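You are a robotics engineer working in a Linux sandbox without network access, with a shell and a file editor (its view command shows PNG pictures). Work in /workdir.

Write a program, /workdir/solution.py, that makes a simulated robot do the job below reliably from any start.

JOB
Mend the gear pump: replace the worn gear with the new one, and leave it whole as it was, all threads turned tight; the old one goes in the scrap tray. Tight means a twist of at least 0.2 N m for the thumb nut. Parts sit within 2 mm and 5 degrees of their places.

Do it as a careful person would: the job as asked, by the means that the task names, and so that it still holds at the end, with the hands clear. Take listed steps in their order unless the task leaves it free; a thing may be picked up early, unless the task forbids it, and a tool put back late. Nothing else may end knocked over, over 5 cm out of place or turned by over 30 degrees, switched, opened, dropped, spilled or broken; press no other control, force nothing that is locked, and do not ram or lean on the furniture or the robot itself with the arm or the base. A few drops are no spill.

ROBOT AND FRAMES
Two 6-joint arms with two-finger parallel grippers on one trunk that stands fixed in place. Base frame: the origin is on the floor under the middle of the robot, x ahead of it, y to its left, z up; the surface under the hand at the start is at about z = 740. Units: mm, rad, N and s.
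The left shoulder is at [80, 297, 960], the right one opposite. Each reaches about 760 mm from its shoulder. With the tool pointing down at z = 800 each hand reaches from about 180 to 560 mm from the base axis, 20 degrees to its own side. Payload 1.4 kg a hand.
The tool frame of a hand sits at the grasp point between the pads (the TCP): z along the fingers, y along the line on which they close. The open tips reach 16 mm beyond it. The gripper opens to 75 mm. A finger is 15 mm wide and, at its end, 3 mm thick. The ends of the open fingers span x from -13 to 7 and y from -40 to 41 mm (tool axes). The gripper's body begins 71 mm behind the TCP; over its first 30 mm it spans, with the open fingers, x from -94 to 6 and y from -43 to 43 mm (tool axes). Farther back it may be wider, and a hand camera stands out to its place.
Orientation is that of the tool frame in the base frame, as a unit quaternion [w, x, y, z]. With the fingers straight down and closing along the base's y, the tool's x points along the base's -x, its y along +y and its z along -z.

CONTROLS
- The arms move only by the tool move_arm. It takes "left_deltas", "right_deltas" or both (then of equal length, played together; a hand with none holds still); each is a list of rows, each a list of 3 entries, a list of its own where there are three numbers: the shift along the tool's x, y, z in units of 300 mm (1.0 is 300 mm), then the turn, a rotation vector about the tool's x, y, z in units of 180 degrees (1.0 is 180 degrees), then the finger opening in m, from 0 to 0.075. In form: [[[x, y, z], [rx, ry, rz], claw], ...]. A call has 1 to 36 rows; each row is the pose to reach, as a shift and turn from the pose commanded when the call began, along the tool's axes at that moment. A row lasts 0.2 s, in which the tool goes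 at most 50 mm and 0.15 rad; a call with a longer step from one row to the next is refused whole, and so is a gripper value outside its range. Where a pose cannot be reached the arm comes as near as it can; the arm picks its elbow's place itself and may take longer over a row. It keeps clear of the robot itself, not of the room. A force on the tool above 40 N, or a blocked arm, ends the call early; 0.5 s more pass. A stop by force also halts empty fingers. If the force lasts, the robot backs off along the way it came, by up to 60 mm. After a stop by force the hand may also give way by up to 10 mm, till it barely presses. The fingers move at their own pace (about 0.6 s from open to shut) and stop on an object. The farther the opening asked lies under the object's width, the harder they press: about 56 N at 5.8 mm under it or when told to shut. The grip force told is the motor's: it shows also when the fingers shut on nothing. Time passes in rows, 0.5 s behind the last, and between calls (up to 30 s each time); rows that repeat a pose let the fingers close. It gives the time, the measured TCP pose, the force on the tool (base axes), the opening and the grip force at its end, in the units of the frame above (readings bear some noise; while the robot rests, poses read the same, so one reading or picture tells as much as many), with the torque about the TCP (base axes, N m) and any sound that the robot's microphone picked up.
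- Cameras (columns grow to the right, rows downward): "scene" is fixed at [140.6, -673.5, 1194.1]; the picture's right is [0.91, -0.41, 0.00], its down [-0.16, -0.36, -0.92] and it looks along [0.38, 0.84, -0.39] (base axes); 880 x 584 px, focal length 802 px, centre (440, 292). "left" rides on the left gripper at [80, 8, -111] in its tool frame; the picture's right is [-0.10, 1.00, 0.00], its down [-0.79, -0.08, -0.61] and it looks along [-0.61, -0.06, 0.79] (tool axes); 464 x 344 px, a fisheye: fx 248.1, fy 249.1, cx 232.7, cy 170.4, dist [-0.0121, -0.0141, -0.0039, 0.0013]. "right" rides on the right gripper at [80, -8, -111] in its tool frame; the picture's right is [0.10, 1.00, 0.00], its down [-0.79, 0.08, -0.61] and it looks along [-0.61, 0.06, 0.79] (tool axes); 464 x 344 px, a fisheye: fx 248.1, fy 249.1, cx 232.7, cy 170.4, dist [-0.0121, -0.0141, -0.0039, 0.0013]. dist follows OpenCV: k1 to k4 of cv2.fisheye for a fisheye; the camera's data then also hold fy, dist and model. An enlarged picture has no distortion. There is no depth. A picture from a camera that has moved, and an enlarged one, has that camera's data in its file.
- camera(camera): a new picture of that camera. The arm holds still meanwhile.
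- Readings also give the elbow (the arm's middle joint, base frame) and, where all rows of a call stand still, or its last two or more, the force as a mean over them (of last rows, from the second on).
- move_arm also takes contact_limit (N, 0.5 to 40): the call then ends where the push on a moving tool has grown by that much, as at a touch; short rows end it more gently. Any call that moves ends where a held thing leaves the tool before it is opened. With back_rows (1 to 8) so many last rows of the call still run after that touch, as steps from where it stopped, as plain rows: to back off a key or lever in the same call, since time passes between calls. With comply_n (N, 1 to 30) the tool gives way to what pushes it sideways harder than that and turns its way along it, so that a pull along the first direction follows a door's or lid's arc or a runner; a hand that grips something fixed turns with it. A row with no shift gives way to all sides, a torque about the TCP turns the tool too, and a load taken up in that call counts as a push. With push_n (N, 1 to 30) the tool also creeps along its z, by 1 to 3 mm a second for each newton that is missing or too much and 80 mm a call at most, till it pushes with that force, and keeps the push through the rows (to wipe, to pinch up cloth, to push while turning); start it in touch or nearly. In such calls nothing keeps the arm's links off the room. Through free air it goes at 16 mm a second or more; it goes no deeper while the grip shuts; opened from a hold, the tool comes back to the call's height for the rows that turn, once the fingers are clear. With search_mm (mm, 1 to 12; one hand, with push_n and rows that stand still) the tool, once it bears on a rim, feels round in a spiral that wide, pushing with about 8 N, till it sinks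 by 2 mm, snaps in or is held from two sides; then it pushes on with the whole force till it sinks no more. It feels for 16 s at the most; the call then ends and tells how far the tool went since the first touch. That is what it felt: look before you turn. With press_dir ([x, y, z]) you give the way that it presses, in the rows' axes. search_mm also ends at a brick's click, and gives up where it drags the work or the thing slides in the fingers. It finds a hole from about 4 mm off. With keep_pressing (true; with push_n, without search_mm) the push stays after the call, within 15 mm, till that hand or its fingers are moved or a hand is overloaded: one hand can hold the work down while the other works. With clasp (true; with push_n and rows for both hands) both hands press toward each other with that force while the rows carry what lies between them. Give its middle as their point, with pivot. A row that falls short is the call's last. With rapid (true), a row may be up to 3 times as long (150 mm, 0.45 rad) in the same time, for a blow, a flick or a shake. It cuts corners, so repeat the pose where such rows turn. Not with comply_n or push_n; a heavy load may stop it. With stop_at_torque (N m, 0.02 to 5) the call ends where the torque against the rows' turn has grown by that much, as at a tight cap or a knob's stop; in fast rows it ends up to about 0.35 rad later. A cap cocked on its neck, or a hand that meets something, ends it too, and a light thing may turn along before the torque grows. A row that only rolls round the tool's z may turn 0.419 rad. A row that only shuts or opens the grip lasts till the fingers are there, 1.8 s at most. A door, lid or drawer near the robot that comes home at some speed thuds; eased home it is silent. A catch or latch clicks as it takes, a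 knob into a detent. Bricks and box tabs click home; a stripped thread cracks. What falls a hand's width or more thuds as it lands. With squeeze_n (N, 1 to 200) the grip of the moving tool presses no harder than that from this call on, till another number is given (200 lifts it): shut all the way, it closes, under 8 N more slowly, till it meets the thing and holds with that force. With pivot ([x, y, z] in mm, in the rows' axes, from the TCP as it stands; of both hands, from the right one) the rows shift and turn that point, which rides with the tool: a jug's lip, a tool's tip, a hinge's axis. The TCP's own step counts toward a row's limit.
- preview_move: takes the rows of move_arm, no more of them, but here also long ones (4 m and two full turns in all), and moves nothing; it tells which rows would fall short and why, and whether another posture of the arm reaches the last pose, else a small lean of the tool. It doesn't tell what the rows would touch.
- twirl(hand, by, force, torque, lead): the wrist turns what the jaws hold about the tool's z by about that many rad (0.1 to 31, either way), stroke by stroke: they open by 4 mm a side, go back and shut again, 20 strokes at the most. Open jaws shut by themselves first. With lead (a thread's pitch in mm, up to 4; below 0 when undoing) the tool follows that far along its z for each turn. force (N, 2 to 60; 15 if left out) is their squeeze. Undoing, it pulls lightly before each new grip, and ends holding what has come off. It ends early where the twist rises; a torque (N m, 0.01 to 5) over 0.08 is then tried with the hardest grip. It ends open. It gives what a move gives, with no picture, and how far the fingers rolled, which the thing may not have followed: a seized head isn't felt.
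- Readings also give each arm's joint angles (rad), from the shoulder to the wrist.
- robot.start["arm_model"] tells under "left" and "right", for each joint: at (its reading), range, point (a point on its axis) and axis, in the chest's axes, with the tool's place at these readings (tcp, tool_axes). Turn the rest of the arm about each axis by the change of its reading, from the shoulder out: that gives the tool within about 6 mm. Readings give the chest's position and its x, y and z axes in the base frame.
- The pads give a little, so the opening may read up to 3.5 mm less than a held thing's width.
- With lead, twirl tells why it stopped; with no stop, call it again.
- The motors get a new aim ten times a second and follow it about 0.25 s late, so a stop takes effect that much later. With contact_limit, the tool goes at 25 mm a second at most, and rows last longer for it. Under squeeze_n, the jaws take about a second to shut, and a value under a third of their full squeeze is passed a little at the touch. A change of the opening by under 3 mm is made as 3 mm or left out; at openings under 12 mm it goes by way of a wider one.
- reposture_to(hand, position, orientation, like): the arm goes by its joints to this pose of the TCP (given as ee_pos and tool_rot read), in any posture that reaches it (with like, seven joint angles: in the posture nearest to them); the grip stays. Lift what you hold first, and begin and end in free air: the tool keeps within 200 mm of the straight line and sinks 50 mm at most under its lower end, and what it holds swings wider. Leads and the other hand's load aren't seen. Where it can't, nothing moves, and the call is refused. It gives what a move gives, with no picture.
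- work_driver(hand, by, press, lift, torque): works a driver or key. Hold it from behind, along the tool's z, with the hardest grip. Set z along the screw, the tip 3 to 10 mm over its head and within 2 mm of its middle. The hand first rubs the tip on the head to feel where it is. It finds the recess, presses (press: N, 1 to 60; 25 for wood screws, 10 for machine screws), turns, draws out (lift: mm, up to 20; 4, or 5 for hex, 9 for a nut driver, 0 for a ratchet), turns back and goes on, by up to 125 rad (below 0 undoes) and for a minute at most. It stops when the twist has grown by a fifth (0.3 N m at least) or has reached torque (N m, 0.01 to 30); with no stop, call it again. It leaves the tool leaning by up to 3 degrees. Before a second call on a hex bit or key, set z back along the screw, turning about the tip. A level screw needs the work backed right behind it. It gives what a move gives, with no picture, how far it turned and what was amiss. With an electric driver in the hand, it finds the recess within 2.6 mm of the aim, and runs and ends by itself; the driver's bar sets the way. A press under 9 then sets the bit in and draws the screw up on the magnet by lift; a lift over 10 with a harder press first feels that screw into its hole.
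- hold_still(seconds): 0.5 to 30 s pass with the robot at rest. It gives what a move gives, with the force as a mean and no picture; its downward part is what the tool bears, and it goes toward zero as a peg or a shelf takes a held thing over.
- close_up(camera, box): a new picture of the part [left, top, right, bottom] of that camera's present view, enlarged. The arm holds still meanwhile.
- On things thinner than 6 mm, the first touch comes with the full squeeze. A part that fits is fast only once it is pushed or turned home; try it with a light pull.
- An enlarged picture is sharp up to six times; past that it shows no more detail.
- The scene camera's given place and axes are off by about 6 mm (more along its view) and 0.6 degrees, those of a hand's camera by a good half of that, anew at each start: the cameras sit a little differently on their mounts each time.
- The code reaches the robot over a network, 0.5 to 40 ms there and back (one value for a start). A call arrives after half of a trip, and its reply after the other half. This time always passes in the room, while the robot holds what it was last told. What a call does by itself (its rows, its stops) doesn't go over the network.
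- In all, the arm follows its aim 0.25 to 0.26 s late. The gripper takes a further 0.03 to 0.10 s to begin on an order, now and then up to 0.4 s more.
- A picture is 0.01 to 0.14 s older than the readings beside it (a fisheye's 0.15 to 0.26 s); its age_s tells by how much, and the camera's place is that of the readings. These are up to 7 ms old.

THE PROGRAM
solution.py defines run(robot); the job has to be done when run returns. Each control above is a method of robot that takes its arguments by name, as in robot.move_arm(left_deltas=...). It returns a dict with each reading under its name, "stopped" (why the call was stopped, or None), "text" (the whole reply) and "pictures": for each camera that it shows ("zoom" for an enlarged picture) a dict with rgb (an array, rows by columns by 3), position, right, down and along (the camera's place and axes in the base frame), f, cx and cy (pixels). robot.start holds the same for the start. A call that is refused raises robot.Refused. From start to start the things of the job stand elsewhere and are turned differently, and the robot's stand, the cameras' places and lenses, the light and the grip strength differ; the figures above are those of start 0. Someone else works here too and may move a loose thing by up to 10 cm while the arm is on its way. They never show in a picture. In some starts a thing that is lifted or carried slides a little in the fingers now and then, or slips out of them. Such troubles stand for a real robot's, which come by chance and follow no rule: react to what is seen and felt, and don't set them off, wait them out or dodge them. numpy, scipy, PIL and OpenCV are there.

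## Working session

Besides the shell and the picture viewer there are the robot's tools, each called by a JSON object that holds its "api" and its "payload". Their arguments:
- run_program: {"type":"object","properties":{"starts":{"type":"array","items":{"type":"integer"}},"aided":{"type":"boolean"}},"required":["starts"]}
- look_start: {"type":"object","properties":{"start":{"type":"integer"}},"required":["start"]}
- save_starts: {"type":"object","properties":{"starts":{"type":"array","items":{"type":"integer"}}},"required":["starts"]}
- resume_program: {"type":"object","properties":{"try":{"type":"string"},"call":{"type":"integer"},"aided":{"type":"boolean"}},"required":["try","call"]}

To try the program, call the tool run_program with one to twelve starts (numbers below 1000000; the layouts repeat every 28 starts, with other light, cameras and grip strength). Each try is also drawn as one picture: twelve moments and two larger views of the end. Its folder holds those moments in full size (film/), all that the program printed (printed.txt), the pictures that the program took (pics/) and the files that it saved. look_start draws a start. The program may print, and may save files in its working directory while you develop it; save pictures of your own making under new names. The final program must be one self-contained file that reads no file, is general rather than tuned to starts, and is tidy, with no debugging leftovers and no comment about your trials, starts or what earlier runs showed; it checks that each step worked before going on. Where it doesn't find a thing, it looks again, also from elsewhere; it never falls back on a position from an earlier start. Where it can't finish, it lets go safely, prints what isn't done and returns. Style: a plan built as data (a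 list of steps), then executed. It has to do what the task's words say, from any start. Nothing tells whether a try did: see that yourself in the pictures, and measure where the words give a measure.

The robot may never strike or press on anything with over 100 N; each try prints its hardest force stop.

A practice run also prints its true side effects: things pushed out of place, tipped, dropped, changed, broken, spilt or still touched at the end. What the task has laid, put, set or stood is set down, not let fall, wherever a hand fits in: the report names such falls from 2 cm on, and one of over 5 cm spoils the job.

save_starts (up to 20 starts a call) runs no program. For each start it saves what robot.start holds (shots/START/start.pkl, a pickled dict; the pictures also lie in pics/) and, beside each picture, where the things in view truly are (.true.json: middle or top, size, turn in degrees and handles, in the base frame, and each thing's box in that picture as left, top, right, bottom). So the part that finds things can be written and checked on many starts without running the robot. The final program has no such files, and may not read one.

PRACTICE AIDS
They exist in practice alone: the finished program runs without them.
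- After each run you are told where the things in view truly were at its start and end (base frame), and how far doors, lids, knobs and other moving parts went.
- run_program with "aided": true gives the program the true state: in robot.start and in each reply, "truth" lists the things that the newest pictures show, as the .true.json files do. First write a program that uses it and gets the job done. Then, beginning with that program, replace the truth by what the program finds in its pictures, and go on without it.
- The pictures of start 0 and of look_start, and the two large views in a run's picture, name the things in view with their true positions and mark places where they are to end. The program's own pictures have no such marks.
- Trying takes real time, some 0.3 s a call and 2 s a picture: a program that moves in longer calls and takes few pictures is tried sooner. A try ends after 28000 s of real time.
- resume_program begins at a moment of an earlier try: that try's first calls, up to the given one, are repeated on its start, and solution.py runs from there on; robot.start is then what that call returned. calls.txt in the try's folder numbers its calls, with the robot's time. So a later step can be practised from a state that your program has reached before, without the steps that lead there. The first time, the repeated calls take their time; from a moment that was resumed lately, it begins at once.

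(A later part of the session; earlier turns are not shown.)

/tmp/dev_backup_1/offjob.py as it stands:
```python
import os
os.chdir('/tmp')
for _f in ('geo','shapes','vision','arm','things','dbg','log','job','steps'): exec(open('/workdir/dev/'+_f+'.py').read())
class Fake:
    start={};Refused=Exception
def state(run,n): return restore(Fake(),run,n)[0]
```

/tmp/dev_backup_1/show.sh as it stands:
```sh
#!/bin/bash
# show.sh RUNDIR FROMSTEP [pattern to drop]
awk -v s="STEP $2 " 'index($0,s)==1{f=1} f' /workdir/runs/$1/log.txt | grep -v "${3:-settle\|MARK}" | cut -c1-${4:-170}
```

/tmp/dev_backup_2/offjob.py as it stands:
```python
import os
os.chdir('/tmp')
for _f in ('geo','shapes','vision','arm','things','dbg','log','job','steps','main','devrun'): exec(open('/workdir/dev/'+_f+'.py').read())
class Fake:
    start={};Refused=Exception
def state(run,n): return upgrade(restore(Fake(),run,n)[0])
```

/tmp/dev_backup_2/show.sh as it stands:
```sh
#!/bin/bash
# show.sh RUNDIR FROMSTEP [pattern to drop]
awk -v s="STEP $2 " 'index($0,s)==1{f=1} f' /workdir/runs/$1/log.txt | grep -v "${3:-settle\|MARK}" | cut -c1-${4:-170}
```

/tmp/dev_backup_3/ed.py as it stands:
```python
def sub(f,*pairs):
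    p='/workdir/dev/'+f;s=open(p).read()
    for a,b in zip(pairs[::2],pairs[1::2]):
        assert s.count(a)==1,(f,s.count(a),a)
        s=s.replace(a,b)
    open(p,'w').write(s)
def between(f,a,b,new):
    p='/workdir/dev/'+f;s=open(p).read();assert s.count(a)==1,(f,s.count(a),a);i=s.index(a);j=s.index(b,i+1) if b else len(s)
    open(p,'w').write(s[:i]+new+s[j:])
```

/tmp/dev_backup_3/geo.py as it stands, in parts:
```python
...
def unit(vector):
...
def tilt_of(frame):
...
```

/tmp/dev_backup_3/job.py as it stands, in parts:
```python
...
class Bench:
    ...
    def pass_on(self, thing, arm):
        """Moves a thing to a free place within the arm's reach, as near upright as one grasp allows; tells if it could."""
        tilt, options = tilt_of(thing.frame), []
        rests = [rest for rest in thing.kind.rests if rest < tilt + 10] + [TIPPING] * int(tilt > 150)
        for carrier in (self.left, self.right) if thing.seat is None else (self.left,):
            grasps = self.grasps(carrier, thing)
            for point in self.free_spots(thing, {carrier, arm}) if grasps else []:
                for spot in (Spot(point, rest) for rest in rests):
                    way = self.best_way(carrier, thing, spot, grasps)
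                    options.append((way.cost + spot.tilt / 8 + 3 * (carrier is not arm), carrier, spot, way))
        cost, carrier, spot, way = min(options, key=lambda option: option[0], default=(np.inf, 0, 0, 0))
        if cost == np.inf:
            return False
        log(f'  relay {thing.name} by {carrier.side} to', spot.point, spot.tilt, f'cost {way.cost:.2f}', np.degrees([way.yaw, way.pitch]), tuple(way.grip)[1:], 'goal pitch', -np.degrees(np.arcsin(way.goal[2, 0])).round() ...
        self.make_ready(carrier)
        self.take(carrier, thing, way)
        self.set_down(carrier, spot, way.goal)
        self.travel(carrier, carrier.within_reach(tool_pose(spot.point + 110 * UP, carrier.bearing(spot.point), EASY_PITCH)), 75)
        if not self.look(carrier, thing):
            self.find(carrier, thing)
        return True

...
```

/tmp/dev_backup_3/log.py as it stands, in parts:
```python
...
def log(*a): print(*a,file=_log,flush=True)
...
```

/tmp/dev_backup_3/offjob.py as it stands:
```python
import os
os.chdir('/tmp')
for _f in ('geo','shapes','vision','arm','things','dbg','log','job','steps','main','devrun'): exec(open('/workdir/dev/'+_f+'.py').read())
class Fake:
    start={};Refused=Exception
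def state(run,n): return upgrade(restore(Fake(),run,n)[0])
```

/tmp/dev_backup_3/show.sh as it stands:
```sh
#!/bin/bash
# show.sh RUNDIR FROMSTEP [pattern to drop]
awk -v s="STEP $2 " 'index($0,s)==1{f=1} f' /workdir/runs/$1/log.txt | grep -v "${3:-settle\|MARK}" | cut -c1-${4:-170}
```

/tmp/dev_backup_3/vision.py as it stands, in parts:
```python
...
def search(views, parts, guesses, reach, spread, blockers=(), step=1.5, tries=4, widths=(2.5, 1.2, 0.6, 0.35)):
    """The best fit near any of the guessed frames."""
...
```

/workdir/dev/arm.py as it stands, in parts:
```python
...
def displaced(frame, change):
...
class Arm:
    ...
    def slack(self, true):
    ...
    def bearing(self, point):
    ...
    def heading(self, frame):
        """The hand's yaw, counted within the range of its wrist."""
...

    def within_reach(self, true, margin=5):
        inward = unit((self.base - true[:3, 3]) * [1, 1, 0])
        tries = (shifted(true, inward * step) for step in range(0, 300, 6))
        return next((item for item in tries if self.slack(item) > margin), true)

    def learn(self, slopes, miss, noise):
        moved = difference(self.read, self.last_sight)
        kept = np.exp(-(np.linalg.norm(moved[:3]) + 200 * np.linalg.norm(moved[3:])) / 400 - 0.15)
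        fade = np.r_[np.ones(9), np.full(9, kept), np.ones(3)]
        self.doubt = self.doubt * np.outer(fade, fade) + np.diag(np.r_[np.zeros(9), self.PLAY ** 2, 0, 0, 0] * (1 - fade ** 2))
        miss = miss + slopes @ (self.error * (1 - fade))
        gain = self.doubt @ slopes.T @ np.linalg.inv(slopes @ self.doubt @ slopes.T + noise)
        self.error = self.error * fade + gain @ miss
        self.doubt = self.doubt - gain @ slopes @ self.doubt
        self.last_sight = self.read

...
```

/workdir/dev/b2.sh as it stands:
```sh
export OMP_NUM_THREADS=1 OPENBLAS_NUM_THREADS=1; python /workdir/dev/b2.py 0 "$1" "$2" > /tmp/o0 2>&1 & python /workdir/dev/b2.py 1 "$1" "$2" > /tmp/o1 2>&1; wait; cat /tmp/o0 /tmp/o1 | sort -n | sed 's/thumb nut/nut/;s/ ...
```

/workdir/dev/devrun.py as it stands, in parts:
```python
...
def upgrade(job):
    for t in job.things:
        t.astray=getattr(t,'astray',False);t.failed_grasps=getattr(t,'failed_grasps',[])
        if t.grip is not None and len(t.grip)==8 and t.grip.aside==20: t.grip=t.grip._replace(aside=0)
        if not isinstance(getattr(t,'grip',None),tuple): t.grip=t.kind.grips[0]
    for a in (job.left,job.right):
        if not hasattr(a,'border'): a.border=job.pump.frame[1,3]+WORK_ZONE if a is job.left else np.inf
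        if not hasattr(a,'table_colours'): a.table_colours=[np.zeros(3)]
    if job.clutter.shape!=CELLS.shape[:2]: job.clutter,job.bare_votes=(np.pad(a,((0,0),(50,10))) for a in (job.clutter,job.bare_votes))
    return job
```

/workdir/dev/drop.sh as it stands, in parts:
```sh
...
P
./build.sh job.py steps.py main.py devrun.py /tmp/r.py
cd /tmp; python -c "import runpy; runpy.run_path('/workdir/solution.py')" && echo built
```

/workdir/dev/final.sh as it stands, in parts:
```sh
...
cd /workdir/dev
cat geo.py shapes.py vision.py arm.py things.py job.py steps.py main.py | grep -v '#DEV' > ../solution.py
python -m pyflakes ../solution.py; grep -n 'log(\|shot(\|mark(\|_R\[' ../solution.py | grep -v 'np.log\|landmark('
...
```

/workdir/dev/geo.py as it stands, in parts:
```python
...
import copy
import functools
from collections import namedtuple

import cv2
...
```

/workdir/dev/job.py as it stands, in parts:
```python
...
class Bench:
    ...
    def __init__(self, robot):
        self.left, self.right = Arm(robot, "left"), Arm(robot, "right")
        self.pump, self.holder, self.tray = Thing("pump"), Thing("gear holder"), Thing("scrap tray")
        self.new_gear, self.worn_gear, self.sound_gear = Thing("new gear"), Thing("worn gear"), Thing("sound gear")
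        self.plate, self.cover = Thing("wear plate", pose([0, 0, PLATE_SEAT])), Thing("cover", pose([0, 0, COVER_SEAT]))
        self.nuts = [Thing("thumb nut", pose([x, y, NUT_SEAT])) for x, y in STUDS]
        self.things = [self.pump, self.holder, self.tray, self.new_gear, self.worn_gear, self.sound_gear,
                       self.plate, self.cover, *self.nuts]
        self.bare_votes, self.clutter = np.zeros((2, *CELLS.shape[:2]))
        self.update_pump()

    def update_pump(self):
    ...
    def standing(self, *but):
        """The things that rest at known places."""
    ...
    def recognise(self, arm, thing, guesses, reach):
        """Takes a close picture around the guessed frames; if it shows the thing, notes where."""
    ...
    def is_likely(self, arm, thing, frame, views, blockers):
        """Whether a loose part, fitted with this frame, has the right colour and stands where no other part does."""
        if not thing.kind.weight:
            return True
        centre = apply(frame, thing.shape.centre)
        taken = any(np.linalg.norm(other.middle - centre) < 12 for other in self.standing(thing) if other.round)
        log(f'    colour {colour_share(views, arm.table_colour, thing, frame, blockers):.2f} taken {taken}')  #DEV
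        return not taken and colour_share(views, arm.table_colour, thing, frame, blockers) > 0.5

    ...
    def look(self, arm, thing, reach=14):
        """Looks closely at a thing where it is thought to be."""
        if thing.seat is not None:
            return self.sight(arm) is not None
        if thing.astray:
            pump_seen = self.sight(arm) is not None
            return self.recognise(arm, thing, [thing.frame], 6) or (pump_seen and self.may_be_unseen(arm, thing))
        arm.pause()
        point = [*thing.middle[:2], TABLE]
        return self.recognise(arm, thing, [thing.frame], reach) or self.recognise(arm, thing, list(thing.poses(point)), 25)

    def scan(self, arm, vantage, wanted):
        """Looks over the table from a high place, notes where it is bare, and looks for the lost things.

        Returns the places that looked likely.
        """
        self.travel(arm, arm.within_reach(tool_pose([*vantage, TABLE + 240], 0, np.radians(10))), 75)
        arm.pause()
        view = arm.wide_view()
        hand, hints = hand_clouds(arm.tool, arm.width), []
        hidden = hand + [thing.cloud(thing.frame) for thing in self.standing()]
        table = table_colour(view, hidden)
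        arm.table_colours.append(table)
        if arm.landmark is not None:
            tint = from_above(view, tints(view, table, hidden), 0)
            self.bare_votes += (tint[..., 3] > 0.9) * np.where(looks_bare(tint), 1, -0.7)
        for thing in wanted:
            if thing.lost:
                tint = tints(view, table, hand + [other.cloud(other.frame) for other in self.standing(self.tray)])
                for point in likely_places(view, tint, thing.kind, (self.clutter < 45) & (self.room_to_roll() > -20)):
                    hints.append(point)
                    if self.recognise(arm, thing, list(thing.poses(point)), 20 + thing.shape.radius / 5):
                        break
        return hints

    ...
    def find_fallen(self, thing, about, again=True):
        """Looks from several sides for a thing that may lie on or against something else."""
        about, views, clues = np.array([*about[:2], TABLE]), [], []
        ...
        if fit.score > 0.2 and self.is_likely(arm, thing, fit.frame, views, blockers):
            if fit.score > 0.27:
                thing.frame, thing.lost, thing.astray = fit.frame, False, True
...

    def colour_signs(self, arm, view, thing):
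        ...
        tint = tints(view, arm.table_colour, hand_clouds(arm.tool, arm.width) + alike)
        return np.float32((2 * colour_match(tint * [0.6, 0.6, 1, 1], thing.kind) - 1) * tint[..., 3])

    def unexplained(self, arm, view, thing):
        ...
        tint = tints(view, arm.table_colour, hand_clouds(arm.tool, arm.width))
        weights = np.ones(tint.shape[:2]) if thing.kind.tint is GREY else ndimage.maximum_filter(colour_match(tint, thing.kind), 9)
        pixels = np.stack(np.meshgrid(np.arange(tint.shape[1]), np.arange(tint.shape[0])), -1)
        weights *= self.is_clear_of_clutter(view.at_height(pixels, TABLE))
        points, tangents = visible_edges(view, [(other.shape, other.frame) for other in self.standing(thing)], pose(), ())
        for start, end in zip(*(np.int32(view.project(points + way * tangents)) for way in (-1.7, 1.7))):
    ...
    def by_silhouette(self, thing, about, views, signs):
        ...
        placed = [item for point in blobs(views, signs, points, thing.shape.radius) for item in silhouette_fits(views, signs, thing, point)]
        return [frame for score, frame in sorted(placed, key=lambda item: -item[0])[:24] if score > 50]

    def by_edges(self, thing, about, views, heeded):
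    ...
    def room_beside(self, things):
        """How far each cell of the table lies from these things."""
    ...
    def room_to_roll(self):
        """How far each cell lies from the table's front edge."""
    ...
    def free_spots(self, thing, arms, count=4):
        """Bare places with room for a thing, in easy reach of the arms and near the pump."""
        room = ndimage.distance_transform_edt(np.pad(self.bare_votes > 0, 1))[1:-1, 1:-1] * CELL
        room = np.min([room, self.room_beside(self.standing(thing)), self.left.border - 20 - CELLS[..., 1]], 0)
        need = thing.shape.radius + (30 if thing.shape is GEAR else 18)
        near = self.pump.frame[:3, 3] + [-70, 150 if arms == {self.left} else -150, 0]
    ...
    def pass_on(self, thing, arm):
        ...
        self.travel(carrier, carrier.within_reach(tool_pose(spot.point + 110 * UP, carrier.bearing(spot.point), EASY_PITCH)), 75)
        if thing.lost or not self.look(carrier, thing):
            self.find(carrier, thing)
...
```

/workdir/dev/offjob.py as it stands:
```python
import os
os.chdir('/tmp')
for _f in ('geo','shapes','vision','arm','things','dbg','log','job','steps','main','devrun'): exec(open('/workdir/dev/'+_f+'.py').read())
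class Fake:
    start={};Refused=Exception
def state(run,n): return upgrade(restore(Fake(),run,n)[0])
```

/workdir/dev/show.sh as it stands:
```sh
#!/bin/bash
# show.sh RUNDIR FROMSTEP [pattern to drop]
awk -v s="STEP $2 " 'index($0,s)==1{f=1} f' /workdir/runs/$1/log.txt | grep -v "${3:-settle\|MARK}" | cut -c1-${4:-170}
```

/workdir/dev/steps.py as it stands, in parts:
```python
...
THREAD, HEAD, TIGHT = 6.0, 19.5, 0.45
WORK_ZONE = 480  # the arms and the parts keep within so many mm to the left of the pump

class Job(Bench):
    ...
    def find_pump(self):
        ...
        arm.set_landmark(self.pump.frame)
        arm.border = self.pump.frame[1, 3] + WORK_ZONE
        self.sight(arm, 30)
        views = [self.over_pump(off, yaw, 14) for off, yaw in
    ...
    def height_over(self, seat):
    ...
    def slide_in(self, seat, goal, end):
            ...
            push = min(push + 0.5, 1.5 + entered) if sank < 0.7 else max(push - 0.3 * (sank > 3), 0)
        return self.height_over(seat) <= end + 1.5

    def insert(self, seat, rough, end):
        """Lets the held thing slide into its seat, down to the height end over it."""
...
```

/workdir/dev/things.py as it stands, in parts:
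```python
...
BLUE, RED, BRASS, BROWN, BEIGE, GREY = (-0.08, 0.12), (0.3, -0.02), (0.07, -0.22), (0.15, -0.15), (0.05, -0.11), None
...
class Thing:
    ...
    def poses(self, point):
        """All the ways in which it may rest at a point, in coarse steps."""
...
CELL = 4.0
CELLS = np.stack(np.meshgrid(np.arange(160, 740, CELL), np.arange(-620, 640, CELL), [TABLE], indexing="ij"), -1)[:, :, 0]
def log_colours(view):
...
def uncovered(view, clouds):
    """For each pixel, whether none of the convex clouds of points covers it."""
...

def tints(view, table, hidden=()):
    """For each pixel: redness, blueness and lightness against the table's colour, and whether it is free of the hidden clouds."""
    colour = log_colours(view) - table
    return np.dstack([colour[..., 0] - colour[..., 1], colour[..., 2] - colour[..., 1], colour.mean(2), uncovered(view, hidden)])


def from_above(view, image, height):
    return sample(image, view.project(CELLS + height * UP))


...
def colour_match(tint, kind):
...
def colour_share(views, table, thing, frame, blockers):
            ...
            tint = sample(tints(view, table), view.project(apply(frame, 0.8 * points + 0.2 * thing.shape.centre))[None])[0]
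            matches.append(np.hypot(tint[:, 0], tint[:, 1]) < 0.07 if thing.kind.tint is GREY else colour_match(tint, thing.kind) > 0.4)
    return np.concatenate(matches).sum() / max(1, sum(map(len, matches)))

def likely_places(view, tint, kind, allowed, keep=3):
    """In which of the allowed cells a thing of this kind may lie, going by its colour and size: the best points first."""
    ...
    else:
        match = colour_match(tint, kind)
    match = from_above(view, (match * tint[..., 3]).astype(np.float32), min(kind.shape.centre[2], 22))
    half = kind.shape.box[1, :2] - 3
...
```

View /tmp/m.png

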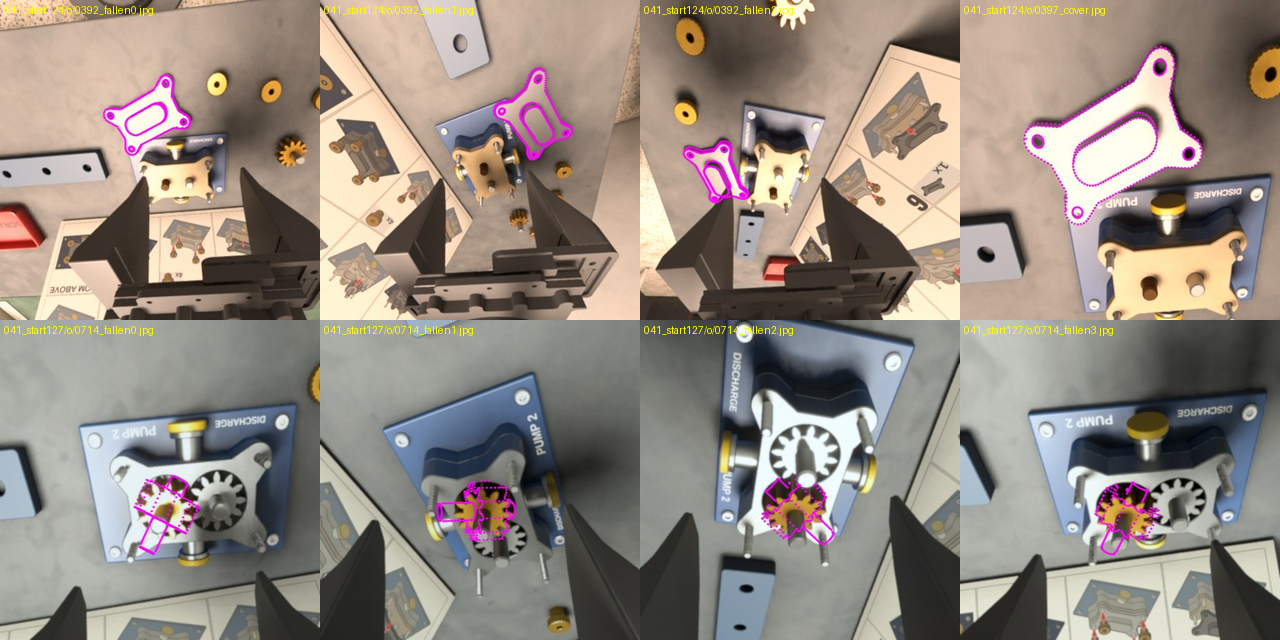

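```bash
cd /workdir/dev; cat bench.py; python drops.py 041 | cut -c1-190; ./show.sh 041_start120 16 'settle\|MARK\|sight 0\|stroke\|colour' 150 | grep -B3 -A12 SLIP | head -24
```

```text
__name__='x';exec(open('/tmp/c2.py').read())
import time
def marks(run):
    return {int(m.group(1)):int(m.group(2)) for m in re.finditer(r'MARK call (\d+) t \S+ next step (\d+)',open(f'/workdir/runs/{run}/log.txt').read())}
def cases(runs,names):
  for r in runs:
    for d in sorted(glob.glob(f'/workdir/runs/{r}*')):
        run=d.split('/')[-1];files=sorted(glob.glob(d+'/o/*_fallen0.pkl'))
        L=[l for l in open(d+'/log.txt') if l.startswith('  fallen')]
        seen={}
        for f,l in zip(files,L):
            name=re.match(r'  fallen (.*?) \d',l).group(1);n=int(f.split('/')[-1][:4])
            if name not in names: continue
            M=marks(run);m=max(k for k in M if k<=n)
            seen[m,name]=seen.get((m,name),0)+1
            if seen[m,name]>3: continue
            yield run,n,m,name,f,l.strip()
def setup(run,n,m,name,f):
    job=state(run,m);arm=job.left
    views=[loadv(f.replace('fallen0',f'fallen{k}'))[0] for k in range(4)];_,old,_,bl=loadv(f)
    if np.allclose(arm.table_colour,0):
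        pic=loadpic(sorted(glob.glob(f'/workdir/runs/{run}/pics/*_left.png'))[2]);v=View(pic,given(pic))
        arm.table_colours=[table_colour(v,hand_clouds(v.place@inverse(arm.mount),75))]
    names={id(HOUSING):'pump',id(HOLDER):'gear holder',id(TRAY):'scrap tray',id(PLATE):'wear plate',id(COVER):'cover',id(NUT):'thumb nut',id(GEAR):'new gear'}
    others=[]
    for s,p in bl:
        t=Thing(names[id(s)]);t.frame=p;t.lost=False;others.append(t)
        if s is GEAR and np.linalg.norm(p[:2,3]-bl[0][1][:2,3])<25: t.kind=KINDS['sound gear']
    job.things=others;job.pump=others[0];job.left.held=job.right.held=None
    return job,arm,views,Thing(name),old,bl
041_118 ok   4 nut #95 | fallen 0.52 z6 t179; fallen 0.61 z7 t179; look 0.79 z26 t179
041_118 ok   5 nut #214 | fallen 0.62 z76 t1; look 0.81 z60 t1
041_118 ok   9 plate #430 | fallen 0.60 z7 t3; fallen 0.79 z8 t3; look 0.87 z3 t4
041_118 ok   11 worn #521 | fallen 0.32 z37 t10; fallen 0.48 z35 t1; look 0.68 z13 t1
041_118 ok   14 plate #759 | look 0.91 z3 t1
041_118 ok   15 cover #825 | look 0.66 z-1 t3
041_118 ok   17 nut #1010 | fallen 0.42 z12 t68; fallen 0.57 z13 t71; look 0.75 z10 t71
041_118 ok   18 nut #1206 | look 0.73 z-0 t2
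041_118 ok   19 nut #1312 | look 0.82 z9 t72
041_119 ok   12 worn #503 | look 0.78 z-0 t0
041_120 FAIL 9 plate #320 | fallen 0.67 z7 t5; fallen 0.68 z7 t4; look 0.82 z3 t4
041_120 FAIL 14 plate #572 | fallen 0.70 z8 t5; fallen 0.71 z9 t5; look 0.85 z4 t5
041_120 FAIL 16 nut #852 | fallen 0.00 z-722 t0; fallen 0.00 z-722 t0; fallen 0.00 z-722 t0; fallen 0.21 z12 t51; fallen 0.23 z13 t53; fallen 0.00 z-722 t0; look 0.70 z6 t2; fallen 0.00 z-72
041_122 FAIL 3 new  #120 | look 0.68 z3 t39
041_122 FAIL 4 nut #213 | fallen 0.00 z-722 t0; fallen 0.00 z-722 t0; fallen 0.00 z-722 t0; fallen 0.20 z14 t55; fallen 0.00 z-722 t0; look 0.52 z13 t91; fallen 0.00 z-722 t0
041_122 FAIL 6 nut #571 | fallen 0.60 z17 t1; fallen 0.67 z17 t2; look 0.78 z1 t1
041_122 FAIL 12 worn #822 | look 0.78 z0 t0
041_123 ok   9 plate #393 | fallen 0.46 z74 t1; look 0.80 z70 t0
041_124 FAIL 5 nut #185 | fallen 0.56 z82 t0; look 0.82 z67 t0
041_124 FAIL 8 cover #373 | fallen 0.52 z12 t4; fallen 0.56 z12 t3; fallen 0.30 z36 t122; fallen 0.28 z36 t128; T:can't be gripped; fallen 0.10 z42 t50; T:the measured one; fallen 0.21 z28 t
041_125 FAIL 4 nut #182 | fallen 0.00 z-722 t0; fallen 0.00 z-722 t0; fallen 0.00 z-722 t0; fallen 0.00 z-722 t0; fallen 0.00 z-722 t0; look 0.53 z23 t158
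041_125 FAIL 12 worn #710 | fallen 0.00 z-716 t0; fallen 0.00 z-716 t0; look 0.75 z2 t1; fallen 0.48 z35 t1
041_125 FAIL 13 new  #899 | fallen 0.34 z20 t92; fallen 0.53 z21 t91; look 0.74 z21 t90
041_126 ok   12 worn #398 | look 0.67 z1 t1
041_126 ok   13 new  #456 | fallen 0.00 z-716 t0; look 0.78 z-0 t1
041_126 ok   15 cover #607 | fallen 0.50 z57 t1; look 0.68 z48 t2
041_126 ok   19 nut #993 | look 0.71 z0 t3
041_127 FAIL 5 nut #151 | fallen 0.00 z-722 t0; look 0.67 z28 t180
041_127 FAIL 7 nut #291 | fallen 0.54 z90 t2; look 0.73 z74 t1
041_127 FAIL 9 plate #391 | fallen 0.52 z45 t43; fallen 0.63 z45 t43; look 0.69 z42 t43; fallen 0.35 z35 t59; fallen 0.31 z61 t76
041_127 FAIL 13 new  #678 | fallen 0.23 z47 t71; fallen 0.20 z47 t73; fallen 0.00 z-716 t0; fallen 0.00 z-716 t0; fallen 0.00 z-716 t0; fallen 0.00 z-716 t0; fallen 0.22 z52 t125; fallen 0.2
  slide stalls 1 push 0.5 height 14.1 [-0.2  0.8  1.9  0.1  0.1  0.2] [ 0.  -0.9  0.4]
  slide stalls 2 push 1.0 height 14.0 [-0.4  0.6  1.9  0.   0.  -0.1] [0.  0.2 0.9]
   STOP left stopped in row 3 (left hand): the held thing left the tool; the commanded pose is now the measured one
   SLIP thumb nut at [360.46 134.85 810.54] since 135.4 from [356.96 350.92 740.41] call 852
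TROUBLE the thumb nut slipped out of the fingers
  fallen thumb nut 0.00 0 at [ 0.  0. 18.] tilt 0
  look thumb nut False 0.35 123/123 at [649.48  32.9  755.77] tilt 96 yaw 61
  look thumb nut False 0.46 165/167 at [750.77 113.62 748.77] tilt 81 yaw -90
  look thumb nut False 0.31 154/140 at [597.21  54.5  750.88] tilt 91 yaw -45
   STOP left left hand out of reach, approached as far as the arm can: row 12 (row 12: joint 4 at its end (1 is at the shoulder); short by 5.0 mm and 
  fallen thumb nut 0.00 0 at [ 0.  0. 18.] tilt 0
  look thumb nut False 0.56 137/166 at [ 575.69 -111.89  746.73] tilt 74 yaw -122
  look thumb nut False 0.55 167/167 at [ 631.09 -148.85  745.95] tilt 74 yaw -122
  look thumb nut False 0.47 164/164 at [193.9    3.99 751.88] tilt 92 yaw -180
  fallen thumb nut 0.00 0 at [ 0.  0. 18.] tilt 0
  look thumb nut False 0.30 118/118 at [ 417.49 -613.69  744.67] tilt 69 yaw 139
```

```bash
cd /workdir/dev; ./show.sh 041_start120 16 'settle\|MARK\|stroke\|colour' 130 | awk '/SLIP/{exit} {print}' | grep -v "stalls [1-7]" | sed -n 6,60p; cd ../runs/041_start120; ls o | grep "held.*jpg" | awk -F_ '$1>722 && $1<852' | tr '\n' ' '
```

```text
  lifted [-2.8 -0.5 13.2 -0.1  0.7  0.1] [ 4.1  0.2 -2.8]
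  sight 0.57 549 corr [ 0.7  0.2  0.7 -0.2 -0.3 -0. ]
  held thumb nut 0.79 103 moved [-0.1 -0.   0.6 -0.2 -0.3 -0.6] tilt 0.5 w 24.9
  line up [ -0.3  -1.1 -22.3   0.2   0.5   0. ]
  sight 0.58 534 corr [-0.2 -1.3  0.  -0.2 -0.2 -0.1]
  held thumb nut 0.82 109 moved [ 1.6 -0.   6.4  0.2 -0.7 -0.7] tilt 0.3 w 24.8
  line up [ 0.5  1.8 -8.2 -0.2  0.3 -0. ]
  sight 0.57 557 corr [-0.4  0.2 -0.1 -0.   0.1 -0.1]
  held thumb nut 0.82 109 moved [-0.2  0.   0.3 -0.1 -0.  -0.4] tilt 0.1 w 24.8
  line up [ -0.2  -0.6 -16.9   0.1   0.1   0. ]
  slide stalls 0 push 0.0 height 16.8 [ 0.2  0.6  1.9 -0.1 -0.1 -0. ] [ 0.1 -0.1  0.4]
  slide stalls 8 push 1.5 height 9.2 [-0.8  0.  -2.4 -0.2  0.2  0.3] [-1.9  0.9 -0.5]
  slide stalls 8 push 1.2 height 8.0 [-0.2 -2.   2.  -0.6  0.1 -0.1] [ 0.2 -0.7  2.6]
  slide stalls 8 push 1.2 height 7.9 [-0.3 -1.7  1.9 -0.4 -0.  -0.2] [ 0.4 -0.8  3.1]
  sight 0.57 578 corr [ 0.4 -0.4 -0.1 -0.2 -0.1  0. ]
  held thumb nut 0.81 111 moved [-0.3 -0.   0.5  0.  -0.5 -0.2] tilt 0.5 w 24.8
  line up [  1.3   0.3 -16.7  -0.1  -0.3  -0. ]
  sight 0.57 578 corr [-0.5  0.3  0.1  0.1 -0.   0. ]
  held thumb nut 0.82 119 moved [-0.1 -0.   0.2 -0.  -0.3 -0.2] tilt 0.4 w 24.8
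  line up [  0.9  -0.2 -16.6  -0.2  -0.2  -0. ]
  sight 0.58 564 corr [ 0.5  1.4 -0.1  0.1  0.1  0.2]
  held thumb nut 0.82 112 moved [ 0.1 -0.  -0.1  0.1 -0.1 -0.2] tilt 0.3 w 24.8
  line up [ -1.   -1.4 -15.8  -0.2   0.2   0. ]
  sight 0.58 558 corr [ 0.2 -0.1  0.  -0.  -0.  -0. ]
  held thumb nut 0.81 110 moved [ 0.   0.   0.  -0.1 -0.1 -0.2] tilt 0.3 w 24.8
  line up [ -0.1   0.1 -15.4  -0.2   0.2   0. ]
  slide stalls 0 push 0.0 height 14.7 [ 0.2 -0.8  1.3  0.2 -0.3 -0.1] [ 1.5 -1.   0.4]
  slide stalls 8 push 2.5 height 7.7 [ 0.1 -0.1  1.7 -0.1 -0.  -0.3] [ 0.4 -0.9  2.9]
  sight 0.59 555 corr [ 0.2 -1.1 -0.  -0.2 -0.  -0.1]
  held thumb nut 0.81 111 moved [-0.2 -0.   0.4  0.1 -0.2 -0. ] tilt 0.2 w 24.8
  line up [ -0.7   1.7 -19.2   0.1   0.1  -0. ]
  sight 0.57 560 corr [-0.7 -0.1  0.2  0.1  0.1 -0.1]
  held thumb nut 0.82 111 moved [ 0.1 -0.  -0.2  0.  -0.1 -0. ] tilt 0.2 w 24.8
  line up [  0.4   0.5 -16.3   0.    0.1  -0. ]
  slide stalls 0 push 0.0 height 15.7 [ 0.3  0.5  1.4 -0.  -0.1  0.1] [ 0.7 -0.9  0.3]
  slide stalls 8 push 2.5 height 8.0 [-0.2 -0.8  2.  -0.2  0.  -0.1] [ 0.9 -0.5  3.4]
  sight 0.57 588 corr [ 0.4 -0.1 -0.1 -0.1 -0.1  0.1]
  held thumb nut 0.82 112 moved [ 0.  -0.1  0.4  0.2 -0.2  0.2] tilt 0.3 w 24.8
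  line up [  0.5  -0.4 -16.2  -0.2  -0.3   0. ]
  slide stalls 0 push 0.0 height 15.9 [ 1.1  0.1  1.7  0.  -0.   0.2] [ 0.2 -1.2 -0.4]
   STOP left stopped in row 3 (left hand): the held thing left the tool; the commanded pose is now the measured one
0740_held.jpg 0752_held.jpg 0762_held.jpg 0782_held.jpg 0788_held.jpg 0796_held.jpg 0802_held.jpg 0820_held.jpg 0828_held.jpg 0846_held.jpg 
```

```bash
cd /workdir/dev; cat > /tmp/d2.py <<'E'
exec(open('/workdir/dev/offjob.py').read())
import glob,re
rows=[]
for d in sorted(glob.glob('/workdir/runs/0[234]*_start*')):
    if not os.path.exists(d+'/log.txt'): continue
    T=open(d+'/log.txt').read();L=T.split('\n')
    m=re.search(r'look pump True .*? at \[(.*?)\]',T)
    if not m: continue
    p=np.array(m[1].split(),float);p[2]=740
    for i,l in enumerate(L):
        if l.startswith('STEP'): step=int(l.split()[1])
        m=re.match(r'   SLIP (thumb nut|.* gear) at \[(.*?)\].*call (\d+)',l)
        if m:
            res=None
            for k in L[i+2:]:
                if 'SLIP' in k: break
                a=re.match(rf'  (fallen|look) {m[1]} (True )?(\d\.\d\d).*at \[(.*?)\] tilt (\d+)',k)
                if a and (a[2] and float(a[3])>0.56 or a[1]=='fallen' and float(a[3])>0.33): res=(np.array(a[4].split(),float)-p).round(),int(a[5]);break
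                if k.startswith('STEP'): break
            rows.append((m[1][-3:],*(np.array(m[2].split(),float)-p).round().astype(int),step,d[-12:].replace('start',''),res))
for r in sorted(rows,key=lambda r:(r[0],r[3])): print(*r[:-1],'->',*(r[-1] and (*r[-1][0].astype(int),'t',r[-1][1]) or ['LOST']))
E
python /tmp/d2.py | column -c 200
```

```text
bash: column: command not found
Exception ignored on flushing sys.stdout:
BrokenPipeError: [Errno 32] Broken pipe
```

```bash
cd /workdir/dev; python /tmp/d2.py | paste - - | tr '\t' '|'
```

```text
ear -101 270 21 3 041_122 -> -87 275 3 t 39|ear -114 -131 22 13 041_126 -> -115 -131 0 t 1
ear -45 -326 24 12 041_119 -> -51 -328 0 t 0|ear -131 -34 27 12 041_122 -> -129 -38 0 t 0
ear 2 -373 35 12 041_126 -> -57 -376 1 t 1|ear -21 -175 36 12 041_125 -> -27 -184 2 t 1
ear -59 -328 37 12 030_103 -> -64 -292 34 t 122|ear -30 -274 46 12 032_115 -> -77 -306 3 t 1
ear -33 -8 51 11 032_109 -> -67 2 24 t 91|ear -5 -23 58 11 041_118 -> -8 -20 35 t 1
ear -31 -6 75 11 030_107 -> LOST|ear -4 -6 79 13 041_127 -> LOST
ear -47 87 81 13 041_125 -> -112 97 20 t 92|ear -19 -9 85 11 030_102 -> 181 166 38 t 130
ear -1 33 86 11 032_110 -> -10 37 49 t 72|ear -4 -34 86 11 032_112 -> 6 -14 48 t 45
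ear -33 -87 86 11 032_113 -> -39 -86 6 t 36|ear -7 12 86 13 032_114 -> -13 9 45 t 55
ear -10 -31 87 11 s/025_6 -> LOST|ear -10 -73 87 11 030_103 -> 48 -91 21 t 90
ear -29 -42 88 11 030_100 -> -22 -4 44 t 100|ear 21 -28 88 11 032_116 -> -47 271 0 t 2
nut -49 167 21 18 041_118 -> -52 171 0 t 2|nut -18 145 21 19 041_118 -> 60 185 9 t 72
nut -30 136 23 5 041_127 -> -72 118 28 t 180|nut -122 159 29 16 032_113 -> -125 156 11 t 72
nut -47 119 30 5 032_113 -> 19 157 11 t 72|nut -5 139 30 19 041_126 -> -5 143 0 t 3
nut -36 119 32 4 032_113 -> -17 79 19 t 72|nut 18 82 51 6 030_100 -> 19 132 17 t 1
nut -68 68 56 7 030_101 -> -100 138 27 t 180|nut -16 101 59 6 030_107 -> -18 132 12 t 72
nut 47 62 71 6 030_104 -> 43 55 82 t 1|nut -24 -41 71 16 041_120 -> 1 226 6 t 2
nut 50 -46 72 5 030_104 -> LOST|nut -57 53 77 7 030_106 -> -120 71 11 t 73
nut 32 55 78 6 032_117 -> 7 9 90 t 1|nut 24 85 80 6 032_116 -> -97 115 12 t 77
nut -24 53 84 7 030_107 -> -25 54 82 t 1|nut -24 -29 84 4 041_122 -> LOST
nut -48 54 85 6 032_113 -> -187 65 28 t 180|nut 21 46 85 17 041_118 -> 105 42 12 t 68
nut -27 85 86 7 030_103 -> -87 38 12 t 92|nut 35 47 86 6 032_108 -> 4 95 5 t 179
nut -22 -43 86 6 032_112 -> -23 -43 82 t 1|nut 39 -68 86 5 041_124 -> 40 -67 82 t 0
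nut -16 71 87 7 030_104 -> -19 84 23 t 2|nut 7 -58 87 4 032_109 -> LOST
nut -43 108 89 7 032_110 -> -79 126 10 t 79|nut 32 -36 89 7 032_112 -> -40 -8 36 t 90
nut -1 31 89 7 041_127 -> -3 28 90 t 2|nut -24 43 90 7 030_101 -> -25 42 82 t 2
nut 13 83 90 6 030_106 -> -27 69 75 t 4|nut 37 -9 91 5 032_109 -> -85 -130 10 t 70
nut 12 -22 91 5 041_118 -> 11 -25 76 t 1|nut -25 18 91 4 041_125 -> LOST
nut 5 8 92 5 030_107 -> 5 9 90 t 1|nut -54 79 93 6 041_122 -> -57 79 17 t 1
nut 9 4 94 5 030_103 -> 9 3 90 t 1|nut -43 22 95 4 030_100 -> -87 66 5 t 179
nut 5 46 95 5 030_101 -> 15 122 4 t 179|nut -25 -6 95 4 030_105 -> 44 38 72 t 144
nut -5 83 95 5 030_106 -> 98 240 10 t 71|nut -54 72 96 4 030_102 -> -33 65 77 t 142
nut 9 10 98 5 032_117 -> LOST|nut -47 -10 98 4 041_118 -> -80 -31 6 t 179
nut -17 49 99 4 032_108 -> LOST|nut -33 21 100 4 030_103 -> -20 50 76 t 2
nut -39 11 100 4 030_107 -> -118 103 12 t 72|
```

```bash
cd /workdir/runs; grep -B2 "TROUBLE.*blocked" 041_start124/log.txt | cut -c1-330 | head -8; cat 02[35]_*/log.txt 03[02]_*/log.txt 041_*/log.txt | grep "look .* True" | python -c "
import sys,re,collections,numpy as np
D=collections.defaultdict(list)
for l in sys.stdin:
    m=re.match(r'  look (.*) True (\S+)',l);D[m[1]].append(float(m[2]))
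for k,v in D.items(): v=np.sort(v);print(k,len(v),v[:14],np.median(v))"; cat 02[35]_*/log.txt 03[02]_*/log.txt 041_*/log.txt | grep -A1 "colour 0.[0-5]" | grep -A1 colour | grep "look .* 0\.[6-9]" | cut -c1-90 | awk '{print $2,$3,$4,$5,$6}' | sort | uniq -c | sort -rn | head -30 | paste - - -
```

```text
  fallen cover 0.10 946 at [584.65 660.7  782.22] tilt 50
   STOP left the left forearm leant on something, up to 11 N | stops so far: 1 | stopped in row 20 (left hand): the arm was blocked; the commanded pose is now the measured one
TROUBLE the left arm stopped in row 20 (left hand): the arm was blocked; the commanded pose is now the measured one
--
    colour 0.98 taken False
   STOP left the left forearm leant on something, up to 14 N | stops so far: 2 | stopped in row 15 (left hand): the arm was blocked; the commanded pose is now the measured one
TROUBLE the left arm stopped in row 15 (left hand): the arm was blocked; the commanded pose is now the measured one
--
gear holder 94 [0.48 0.51 0.54 0.56 0.57 0.57 0.57 0.6  0.62 0.62 0.64 0.64 0.65 0.66] 0.77
pump 48 [0.6  0.61 0.62 0.62 0.62 0.62 0.62 0.63 0.63 0.64 0.64 0.64 0.64 0.65] 0.67
new gear 251 [0.48 0.5  0.53 0.56 0.57 0.57 0.57 0.57 0.57 0.58 0.58 0.58 0.59 0.59] 0.71
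scrap tray 103 [0.49 0.49 0.49 0.49 0.5  0.5  0.5  0.51 0.51 0.51 0.51 0.51 0.51 0.51] 0.62
worn gear 206 [0.5  0.52 0.52 0.52 0.53 0.53 0.54 0.54 0.54 0.55 0.55 0.55 0.57 0.57] 0.68
wear plate 105 [0.64 0.67 0.68 0.69 0.77 0.77 0.77 0.78 0.78 0.79 0.79 0.79 0.8  0.8 ] 0.85
cover 108 [0.5  0.5  0.5  0.5  0.51 0.51 0.51 0.51 0.51 0.51 0.51 0.52 0.57 0.58] 0.65
thumb nut 402 [0.49 0.5  0.5  0.5  0.51 0.52 0.52 0.52 0.53 0.53 0.53 0.54 0.55 0.57] 0.8
      3 thumb nut False 0.62 156/156	      3 thumb nut False 0.60 167/167	      3 thumb nut False 0.60 165/165
      2 thumb nut False 0.61 165/165	      2 thumb nut False 0.61 152/153	      2 thumb nut False 0.60 163/165
      1 worn gear True 0.78 292/293	      1 worn gear False 0.82 209/287	      1 worn gear False 0.61 285/283
      1 worn gear False 0.61 254/283	      1 worn gear False 0.61 227/283	      1 thumb nut True 0.67 128/127
      1 thumb nut False 0.69 124/131	      1 thumb nut False 0.69 103/167	      1 thumb nut False 0.68 151/150
      1 thumb nut False 0.67 128/124	      1 thumb nut False 0.65 121/123	      1 thumb nut False 0.64 136/166
      1 thumb nut False 0.64 128/128	      1 thumb nut False 0.64 121/123	      1 thumb nut False 0.63 121/123
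      1 thumb nut False 0.63 108/163	      1 thumb nut False 0.61 166/154	      1 thumb nut False 0.61 125/165
      1 thumb nut False 0.60 165/167	      1 new gear True 0.72 284/279	      1 new gear True 0.72 279/275
      1 new gear True 0.61 291/298	      1 new gear False 0.75 293/293	      1 cover False 0.67 405/402 at
```

```bash
cd /workdir/dev; python - <<'E'
from ed import *
between('arm.py','    def within_reach(','    def learn(','''    def within_reach(self, true, margin=5):
        """The pose itself or, if the arm can't take it, one that is nearer and, if need be, less turned."""
        inward, sideways = unit((self.base - true[:3, 3]) * [1, 1, 0]), self.heading(true) - self.bearing(true[:3, 3])
        best = (-np.inf, true)
        for share, step in itertools.product((0, 0.5, 1), range(0, 300, 6)):
            near = displaced(true, np.r_[inward * step, 0, 0, -share * sideways])
            best = max(best, (self.slack(near), near), key=lambda item: item[0])
            if best[0] > margin:
                break
        return best[1]

''')
sub('geo.py','import functools\n','import functools\nimport itertools\n')
between('things.py','def tints(','def from_above','''def tints(view, table, hidden=()):
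    """For each pixel: redness, blueness and lightness against the table's colour, whether it is free of the
    hidden clouds, and whether glare has bleached it."""
    colour = log_colours(view) - table
    return np.dstack([colour[..., 0] - colour[..., 1], colour[..., 2] - colour[..., 1], colour.mean(2),
                      uncovered(view, hidden), view.rgb.max(2) > 248]).astype(np.float32)


''')
sub('things.py','''            matches.append(np.hypot(tint[:, 0], tint[:, 1]) < 0.07 if thing.kind.tint is GREY else colour_match(tint, thing.kind) > 0.4)
''','''            match = np.hypot(tint[:, 0], tint[:, 1]) < 0.07 if thing.kind.tint is GREY else colour_match(tint, thing.kind) > 0.4
            matches.append(np.maximum(match, 0.65 * tint[:, 4]))
''')
sub('job.py','''        return np.float32((2 * colour_match(tint * [0.6, 0.6, 1, 1], thing.kind) - 1) * tint[..., 3])''',
'''        match = colour_match(tint * [0.6, 0.6, 1, 1, 1], thing.kind)
        return np.float32(np.maximum(2 * match - 1, tint[..., 4] - 1) * tint[..., 3])''',
'''        weights = np.ones(tint.shape[:2]) if thing.kind.tint is GREY else ndimage.maximum_filter(colour_match(tint, thing.kind), 9)
''','''        weights = np.ones(tint.shape[:2])
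        if thing.kind.tint is not GREY:
            weights = ndimage.maximum_filter(np.maximum(colour_match(tint, thing.kind), 0.65 * tint[..., 4]), 9)
''',
'''        return [frame for score, frame in sorted(placed, key=lambda item: -item[0])[:24] if score > 50]
''','''        frames = [frame for score, frame in sorted(placed, key=lambda item: -item[0]) if score > 50]
        tilts = [round(tilt_of(frame)) for frame in frames]
        return [frame for rank, frame in enumerate(frames) if rank < 20 or tilts[:rank].count(tilts[rank]) < 2]
''',
'''np.linalg.norm(other.middle - centre) < 12 for other''','''np.linalg.norm(other.middle - centre) < 0.6 * other.shape.radius for other''',
'''        room = ndimage.distance_transform_edt(np.pad(self.bare_votes > 0, 1))[1:-1, 1:-1] * CELL
        room = np.min([room, self.room_beside(self.standing(thing)), self.left.border - 20 - CELLS[..., 1]], 0)
''','''        room = ndimage.distance_transform_edt(np.pad((self.bare_votes > 0) & self.zone, 1))[1:-1, 1:-1] * CELL
        room = np.minimum(room, self.room_beside(self.standing(thing)))
''',
'''                for point in likely_places(view, tint, thing.kind, (self.clutter < 45) & (self.room_to_roll() > -20)):''',
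'''                for point in likely_places(view, tint, thing.kind, self.zone & (self.clutter < 45) & (self.room_to_roll() > -20)):''',
'''        self.bare_votes, self.clutter = np.zeros((2, *CELLS.shape[:2]))
''','''        self.bare_votes, self.clutter = np.zeros((2, *CELLS.shape[:2]))
        self.zone = np.ones(CELLS.shape[:2], bool)
''',
'''            if fit.score > 0.27:''','''            if fit.score > (0.32 if thing.round else 0.38):''')
sub('steps.py','''        arm.border = self.pump.frame[1, 3] + WORK_ZONE
''','''        right, arm.border = self.pump.frame[1, 3] + WORK_ZONE
        self.zone = (CELLS[..., 1] > right) & (CELLS[..., 1] < arm.border - 20)
''','''WORK_ZONE = 480  # the arms and the parts keep within so many mm to the left of the pump''',
'''WORK_ZONE = np.array([-560, 480])  # the work keeps within these distances from the pump, to its right and left''',
'''        return self.height_over(seat) <= end + 1.5

''','''        return self.height_over(seat) <= end + 3

''')
sub('devrun.py','job.pump.frame[1,3]+WORK_ZONE if','job.pump.frame[1,3]+WORK_ZONE[1] if','''    if job.clutter.shape''','''    if not hasattr(job,'zone'): job.zone=(CELLS[...,1]>job.pump.frame[1,3]-560)&(CELLS[...,1]<job.pump.frame[1,3]+460)
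    if job.clutter.shape''')
E
grep -n "sample(" *.py | grep tint | cut -c1-160; ./show.sh 041_start127 9 'settle\|MARK\|sight 0\|stroke\|colour' 150 | awk '/^STEP 10/{exit} {print}' | tail -14
```

```text
things.py:190:            tint = sample(tints(view, table), view.project(apply(frame, 0.8 * points + 0.2 * thing.shape.centre))[None])[0]
  held wear plate 0.60 298 moved [-0.9  0.1  0.2  0.  -0.3 -0.2] tilt 19.3 w 54.7
  down [-0.3 -2.1 -0.6 -0.1 -0.5  0.1] [0.4 0.4 2.4]
  look wear plate False 0.15 354/351 at [ 496.09 -584.8   740.08] tilt 2 yaw 6
  look wear plate False 0.17 349/349 at [ 368.88 -540.32  738.94] tilt 2 yaw 92
  look wear plate False 0.21 350/350 at [ 406.93 -547.4   738.99] tilt 2 yaw 87
  fallen wear plate 0.35 944 at [ 524.09 -686.25  774.57] tilt 59
  look wear plate False 0.23 350/350 at [ 415.51 -542.68  740.2 ] tilt 2 yaw 84
  look wear plate False 0.17 351/351 at [678.93  38.53 742.17] tilt 3 yaw 82
  look wear plate False 0.09 351/351 at [ 215.72 -334.35  741.28] tilt 1 yaw 25
  fallen wear plate 0.31 938 at [ 368.97 -563.29  801.35] tilt 76
  look wear plate False 0.17 353/352 at [ 435.09 -550.16  739.77] tilt 1 yaw 90
  look wear plate False 0.20 350/350 at [ 371.74 -549.07  738.7 ] tilt 3 yaw 98
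  look wear plate False 0.23 353/353 at [ 407.02 -548.34  738.99] tilt 2 yaw 88
  look wear plate True 0.80 354/355 at [310.85 -37.99 738.47] tilt 2 yaw 43
```

```bash
cd /workdir/dev; python - <<'E'
from ed import *
sub('job.py','''        return self.recognise(arm, thing, [thing.frame], reach) or self.recognise(arm, thing, list(thing.poses(point)), 25)''',
'''        return ((not thing.lost and self.recognise(arm, thing, [thing.frame], reach))
                or self.recognise(arm, thing, list(thing.poses(point)), 25))''',
'''        if thing.lost or not self.look(carrier, thing):''','''        if not self.look(carrier, thing):''')
sub('things.py','''        match = colour_match(tint, kind)
    match = from_above''','''        match = np.maximum(colour_match(tint, kind), 0.65 * tint[..., 4])
    match = from_above''')
E
python -c "
import cv2,numpy as np;print(cv2.__version__,cv2.remap(np.ones((9,9,5),np.float32),np.ones((1,3,2),np.float32),None,cv2.INTER_LINEAR).shape)"
sed -i 's/seen\[m,name\]>3/seen[m,name]>2/' bench.py; time bash b2.sh "thumb nut,worn gear,new gear,cover,wear plate" 041 | sed 's/\[[^]]*\]//g' | cut -c1-120
```

```text
4.12.0 (1, 3, 5)
0 041_118 114 FOUND nut 0.52 564 at  tilt 179 colour 0.88 2s | 0.52 574 at  tilt 179
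1 041_118 131 FOUND nut 0.60 596 at  tilt 179 colour 0.74 2s | 0.61 573 at  tilt 179
2 041_118 233 FOUND nut 0.61 499 at  tilt 0 colour 0.80 2s | 0.62 499 at  tilt 1
3 041_118 449 FOUND wear plate 0.60 1384 at  tilt 3 colour 0.93 18s | 0.60 1384 at  tilt 3
4 041_118 466 FOUND wear plate 0.79 1391 at  tilt 3 colour 0.96 19s | 0.79 1390 at  tilt 3
5 041_118 540 FOUND worn gear 0.49 932 at  tilt 1 colour 0.97 5s | 0.32 991 at  tilt 10
6 041_118 557 lost worn gear 0.30 911 at  tilt 2 colour 0.94 5s | 0.48 947 at  tilt 1
7 041_118 1029 lost nut 0.00 0 at  tilt 0 0s | 0.42 527 at  tilt 68
8 041_118 1046 FOUND nut 0.56 527 at  tilt 72 colour 0.97 2s | 0.57 526 at  tilt 71
9 041_120 339 FOUND wear plate 0.67 1331 at  tilt 5 colour 0.97 19s | 0.67 1331 at  tilt 5
10 041_120 356 FOUND wear plate 0.68 1320 at  tilt 4 colour 0.95 19s | 0.68 1316 at  tilt 4
11 041_120 591 FOUND wear plate 0.69 1265 at  tilt 5 colour 0.87 18s | 0.70 1265 at  tilt 5
12 041_120 609 FOUND wear plate 0.71 1334 at  tilt 5 colour 0.97 20s | 0.71 1335 at  tilt 5
13 041_120 871 lost nut 0.00 0 at  tilt 0 0s | 0.00 0 at  tilt 0
14 041_120 896 lost nut 0.00 0 at  tilt 0 1s | 0.00 0 at  tilt 0
15 041_122 232 lost nut 0.00 0 at  tilt 0 0s | 0.00 0 at  tilt 0
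16 041_122 252 lost nut 0.00 0 at  tilt 0 0s | 0.00 0 at  tilt 0
17 041_122 396 lost nut 0.00 0 at  tilt 0 0s | 0.00 0 at  tilt 0
18 041_122 590 FOUND nut 0.56 523 at  tilt 1 colour 0.77 2s | 0.60 490 at  tilt 1
19 041_122 607 FOUND nut 0.66 537 at  tilt 3 colour 0.89 2s | 0.67 537 at  tilt 2
20 041_122 1091 lost nut 0.00 0 at  tilt 0 0s | 0.00 0 at  tilt 0
21 041_122 1130 lost nut 0.00 0 at  tilt 0 0s | 0.00 0 at  tilt 0
22 041_123 412 FOUND wear plate 0.45 1394 at  tilt 1 colour 0.98 18s | 0.46 1394 at  tilt 1
23 041_124 204 FOUND nut 0.54 582 at  tilt 0 colour 0.81 2s | 0.56 577 at  tilt 0
24 041_124 392 FOUND cover 0.52 1596 at  tilt 4 colour 0.80 23s | 0.52 1597 at  tilt 4
25 041_124 416 FOUND cover 0.56 1609 at  tilt 4 colour 0.75 22s | 0.56 1607 at  tilt 3
26 041_125 201 lost nut 0.00 0 at  tilt 0 0s | 0.00 0 at  tilt 0
27 041_125 226 lost nut 0.00 0 at  tilt 0 0s | 0.00 0 at  tilt 0
28 041_125 735 lost worn gear 0.00 0 at  tilt 0 1s | 0.00 0 at  tilt 0
29 041_125 768 lost worn gear 0.00 0 at  tilt 0 0s | 0.00 0 at  tilt 0
30 041_125 918 FOUND new gear 0.40 917 at  tilt 90 colour 0.84 3s | 0.34 1019 at  tilt 92
31 041_125 935 FOUND new gear 0.51 1190 at  tilt 91 colour 0.88 3s | 0.53 1193 at  tilt 91
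32 041_126 481 lost new gear 0.00 0 at  tilt 0 4s | 0.00 0 at  tilt 0
33 041_126 626 FOUND cover 0.49 1479 at  tilt 1 colour 1.00 24s | 0.50 1479 at  tilt 1
34 041_127 177 lost nut 0.00 0 at  tilt 0 1s | 0.00 0 at  tilt 0
35 041_127 310 FOUND nut 0.53 557 at  tilt 1 colour 0.89 2s | 0.54 555 at  tilt 2
36 041_127 410 FOUND wear plate 0.50 1373 at  tilt 43 colour 1.00 17s | 0.52 1374 at  tilt 43
37 041_127 427 FOUND wear plate 0.62 1370 at  tilt 43 colour 0.99 19s | 0.63 1370 at  tilt 43
38 041_127 697 FOUND new gear 0.32 1007 at  tilt 171 colour 0.69 5s | 0.23 1028 at  tilt 71
39 041_127 714 FOUND new gear 0.49 1047 at  tilt 8 colour 0.66 5s | 0.20 1022 at  tilt 73
real	2m24.577s
user	4m36.159s
sys	0m0.522s
```

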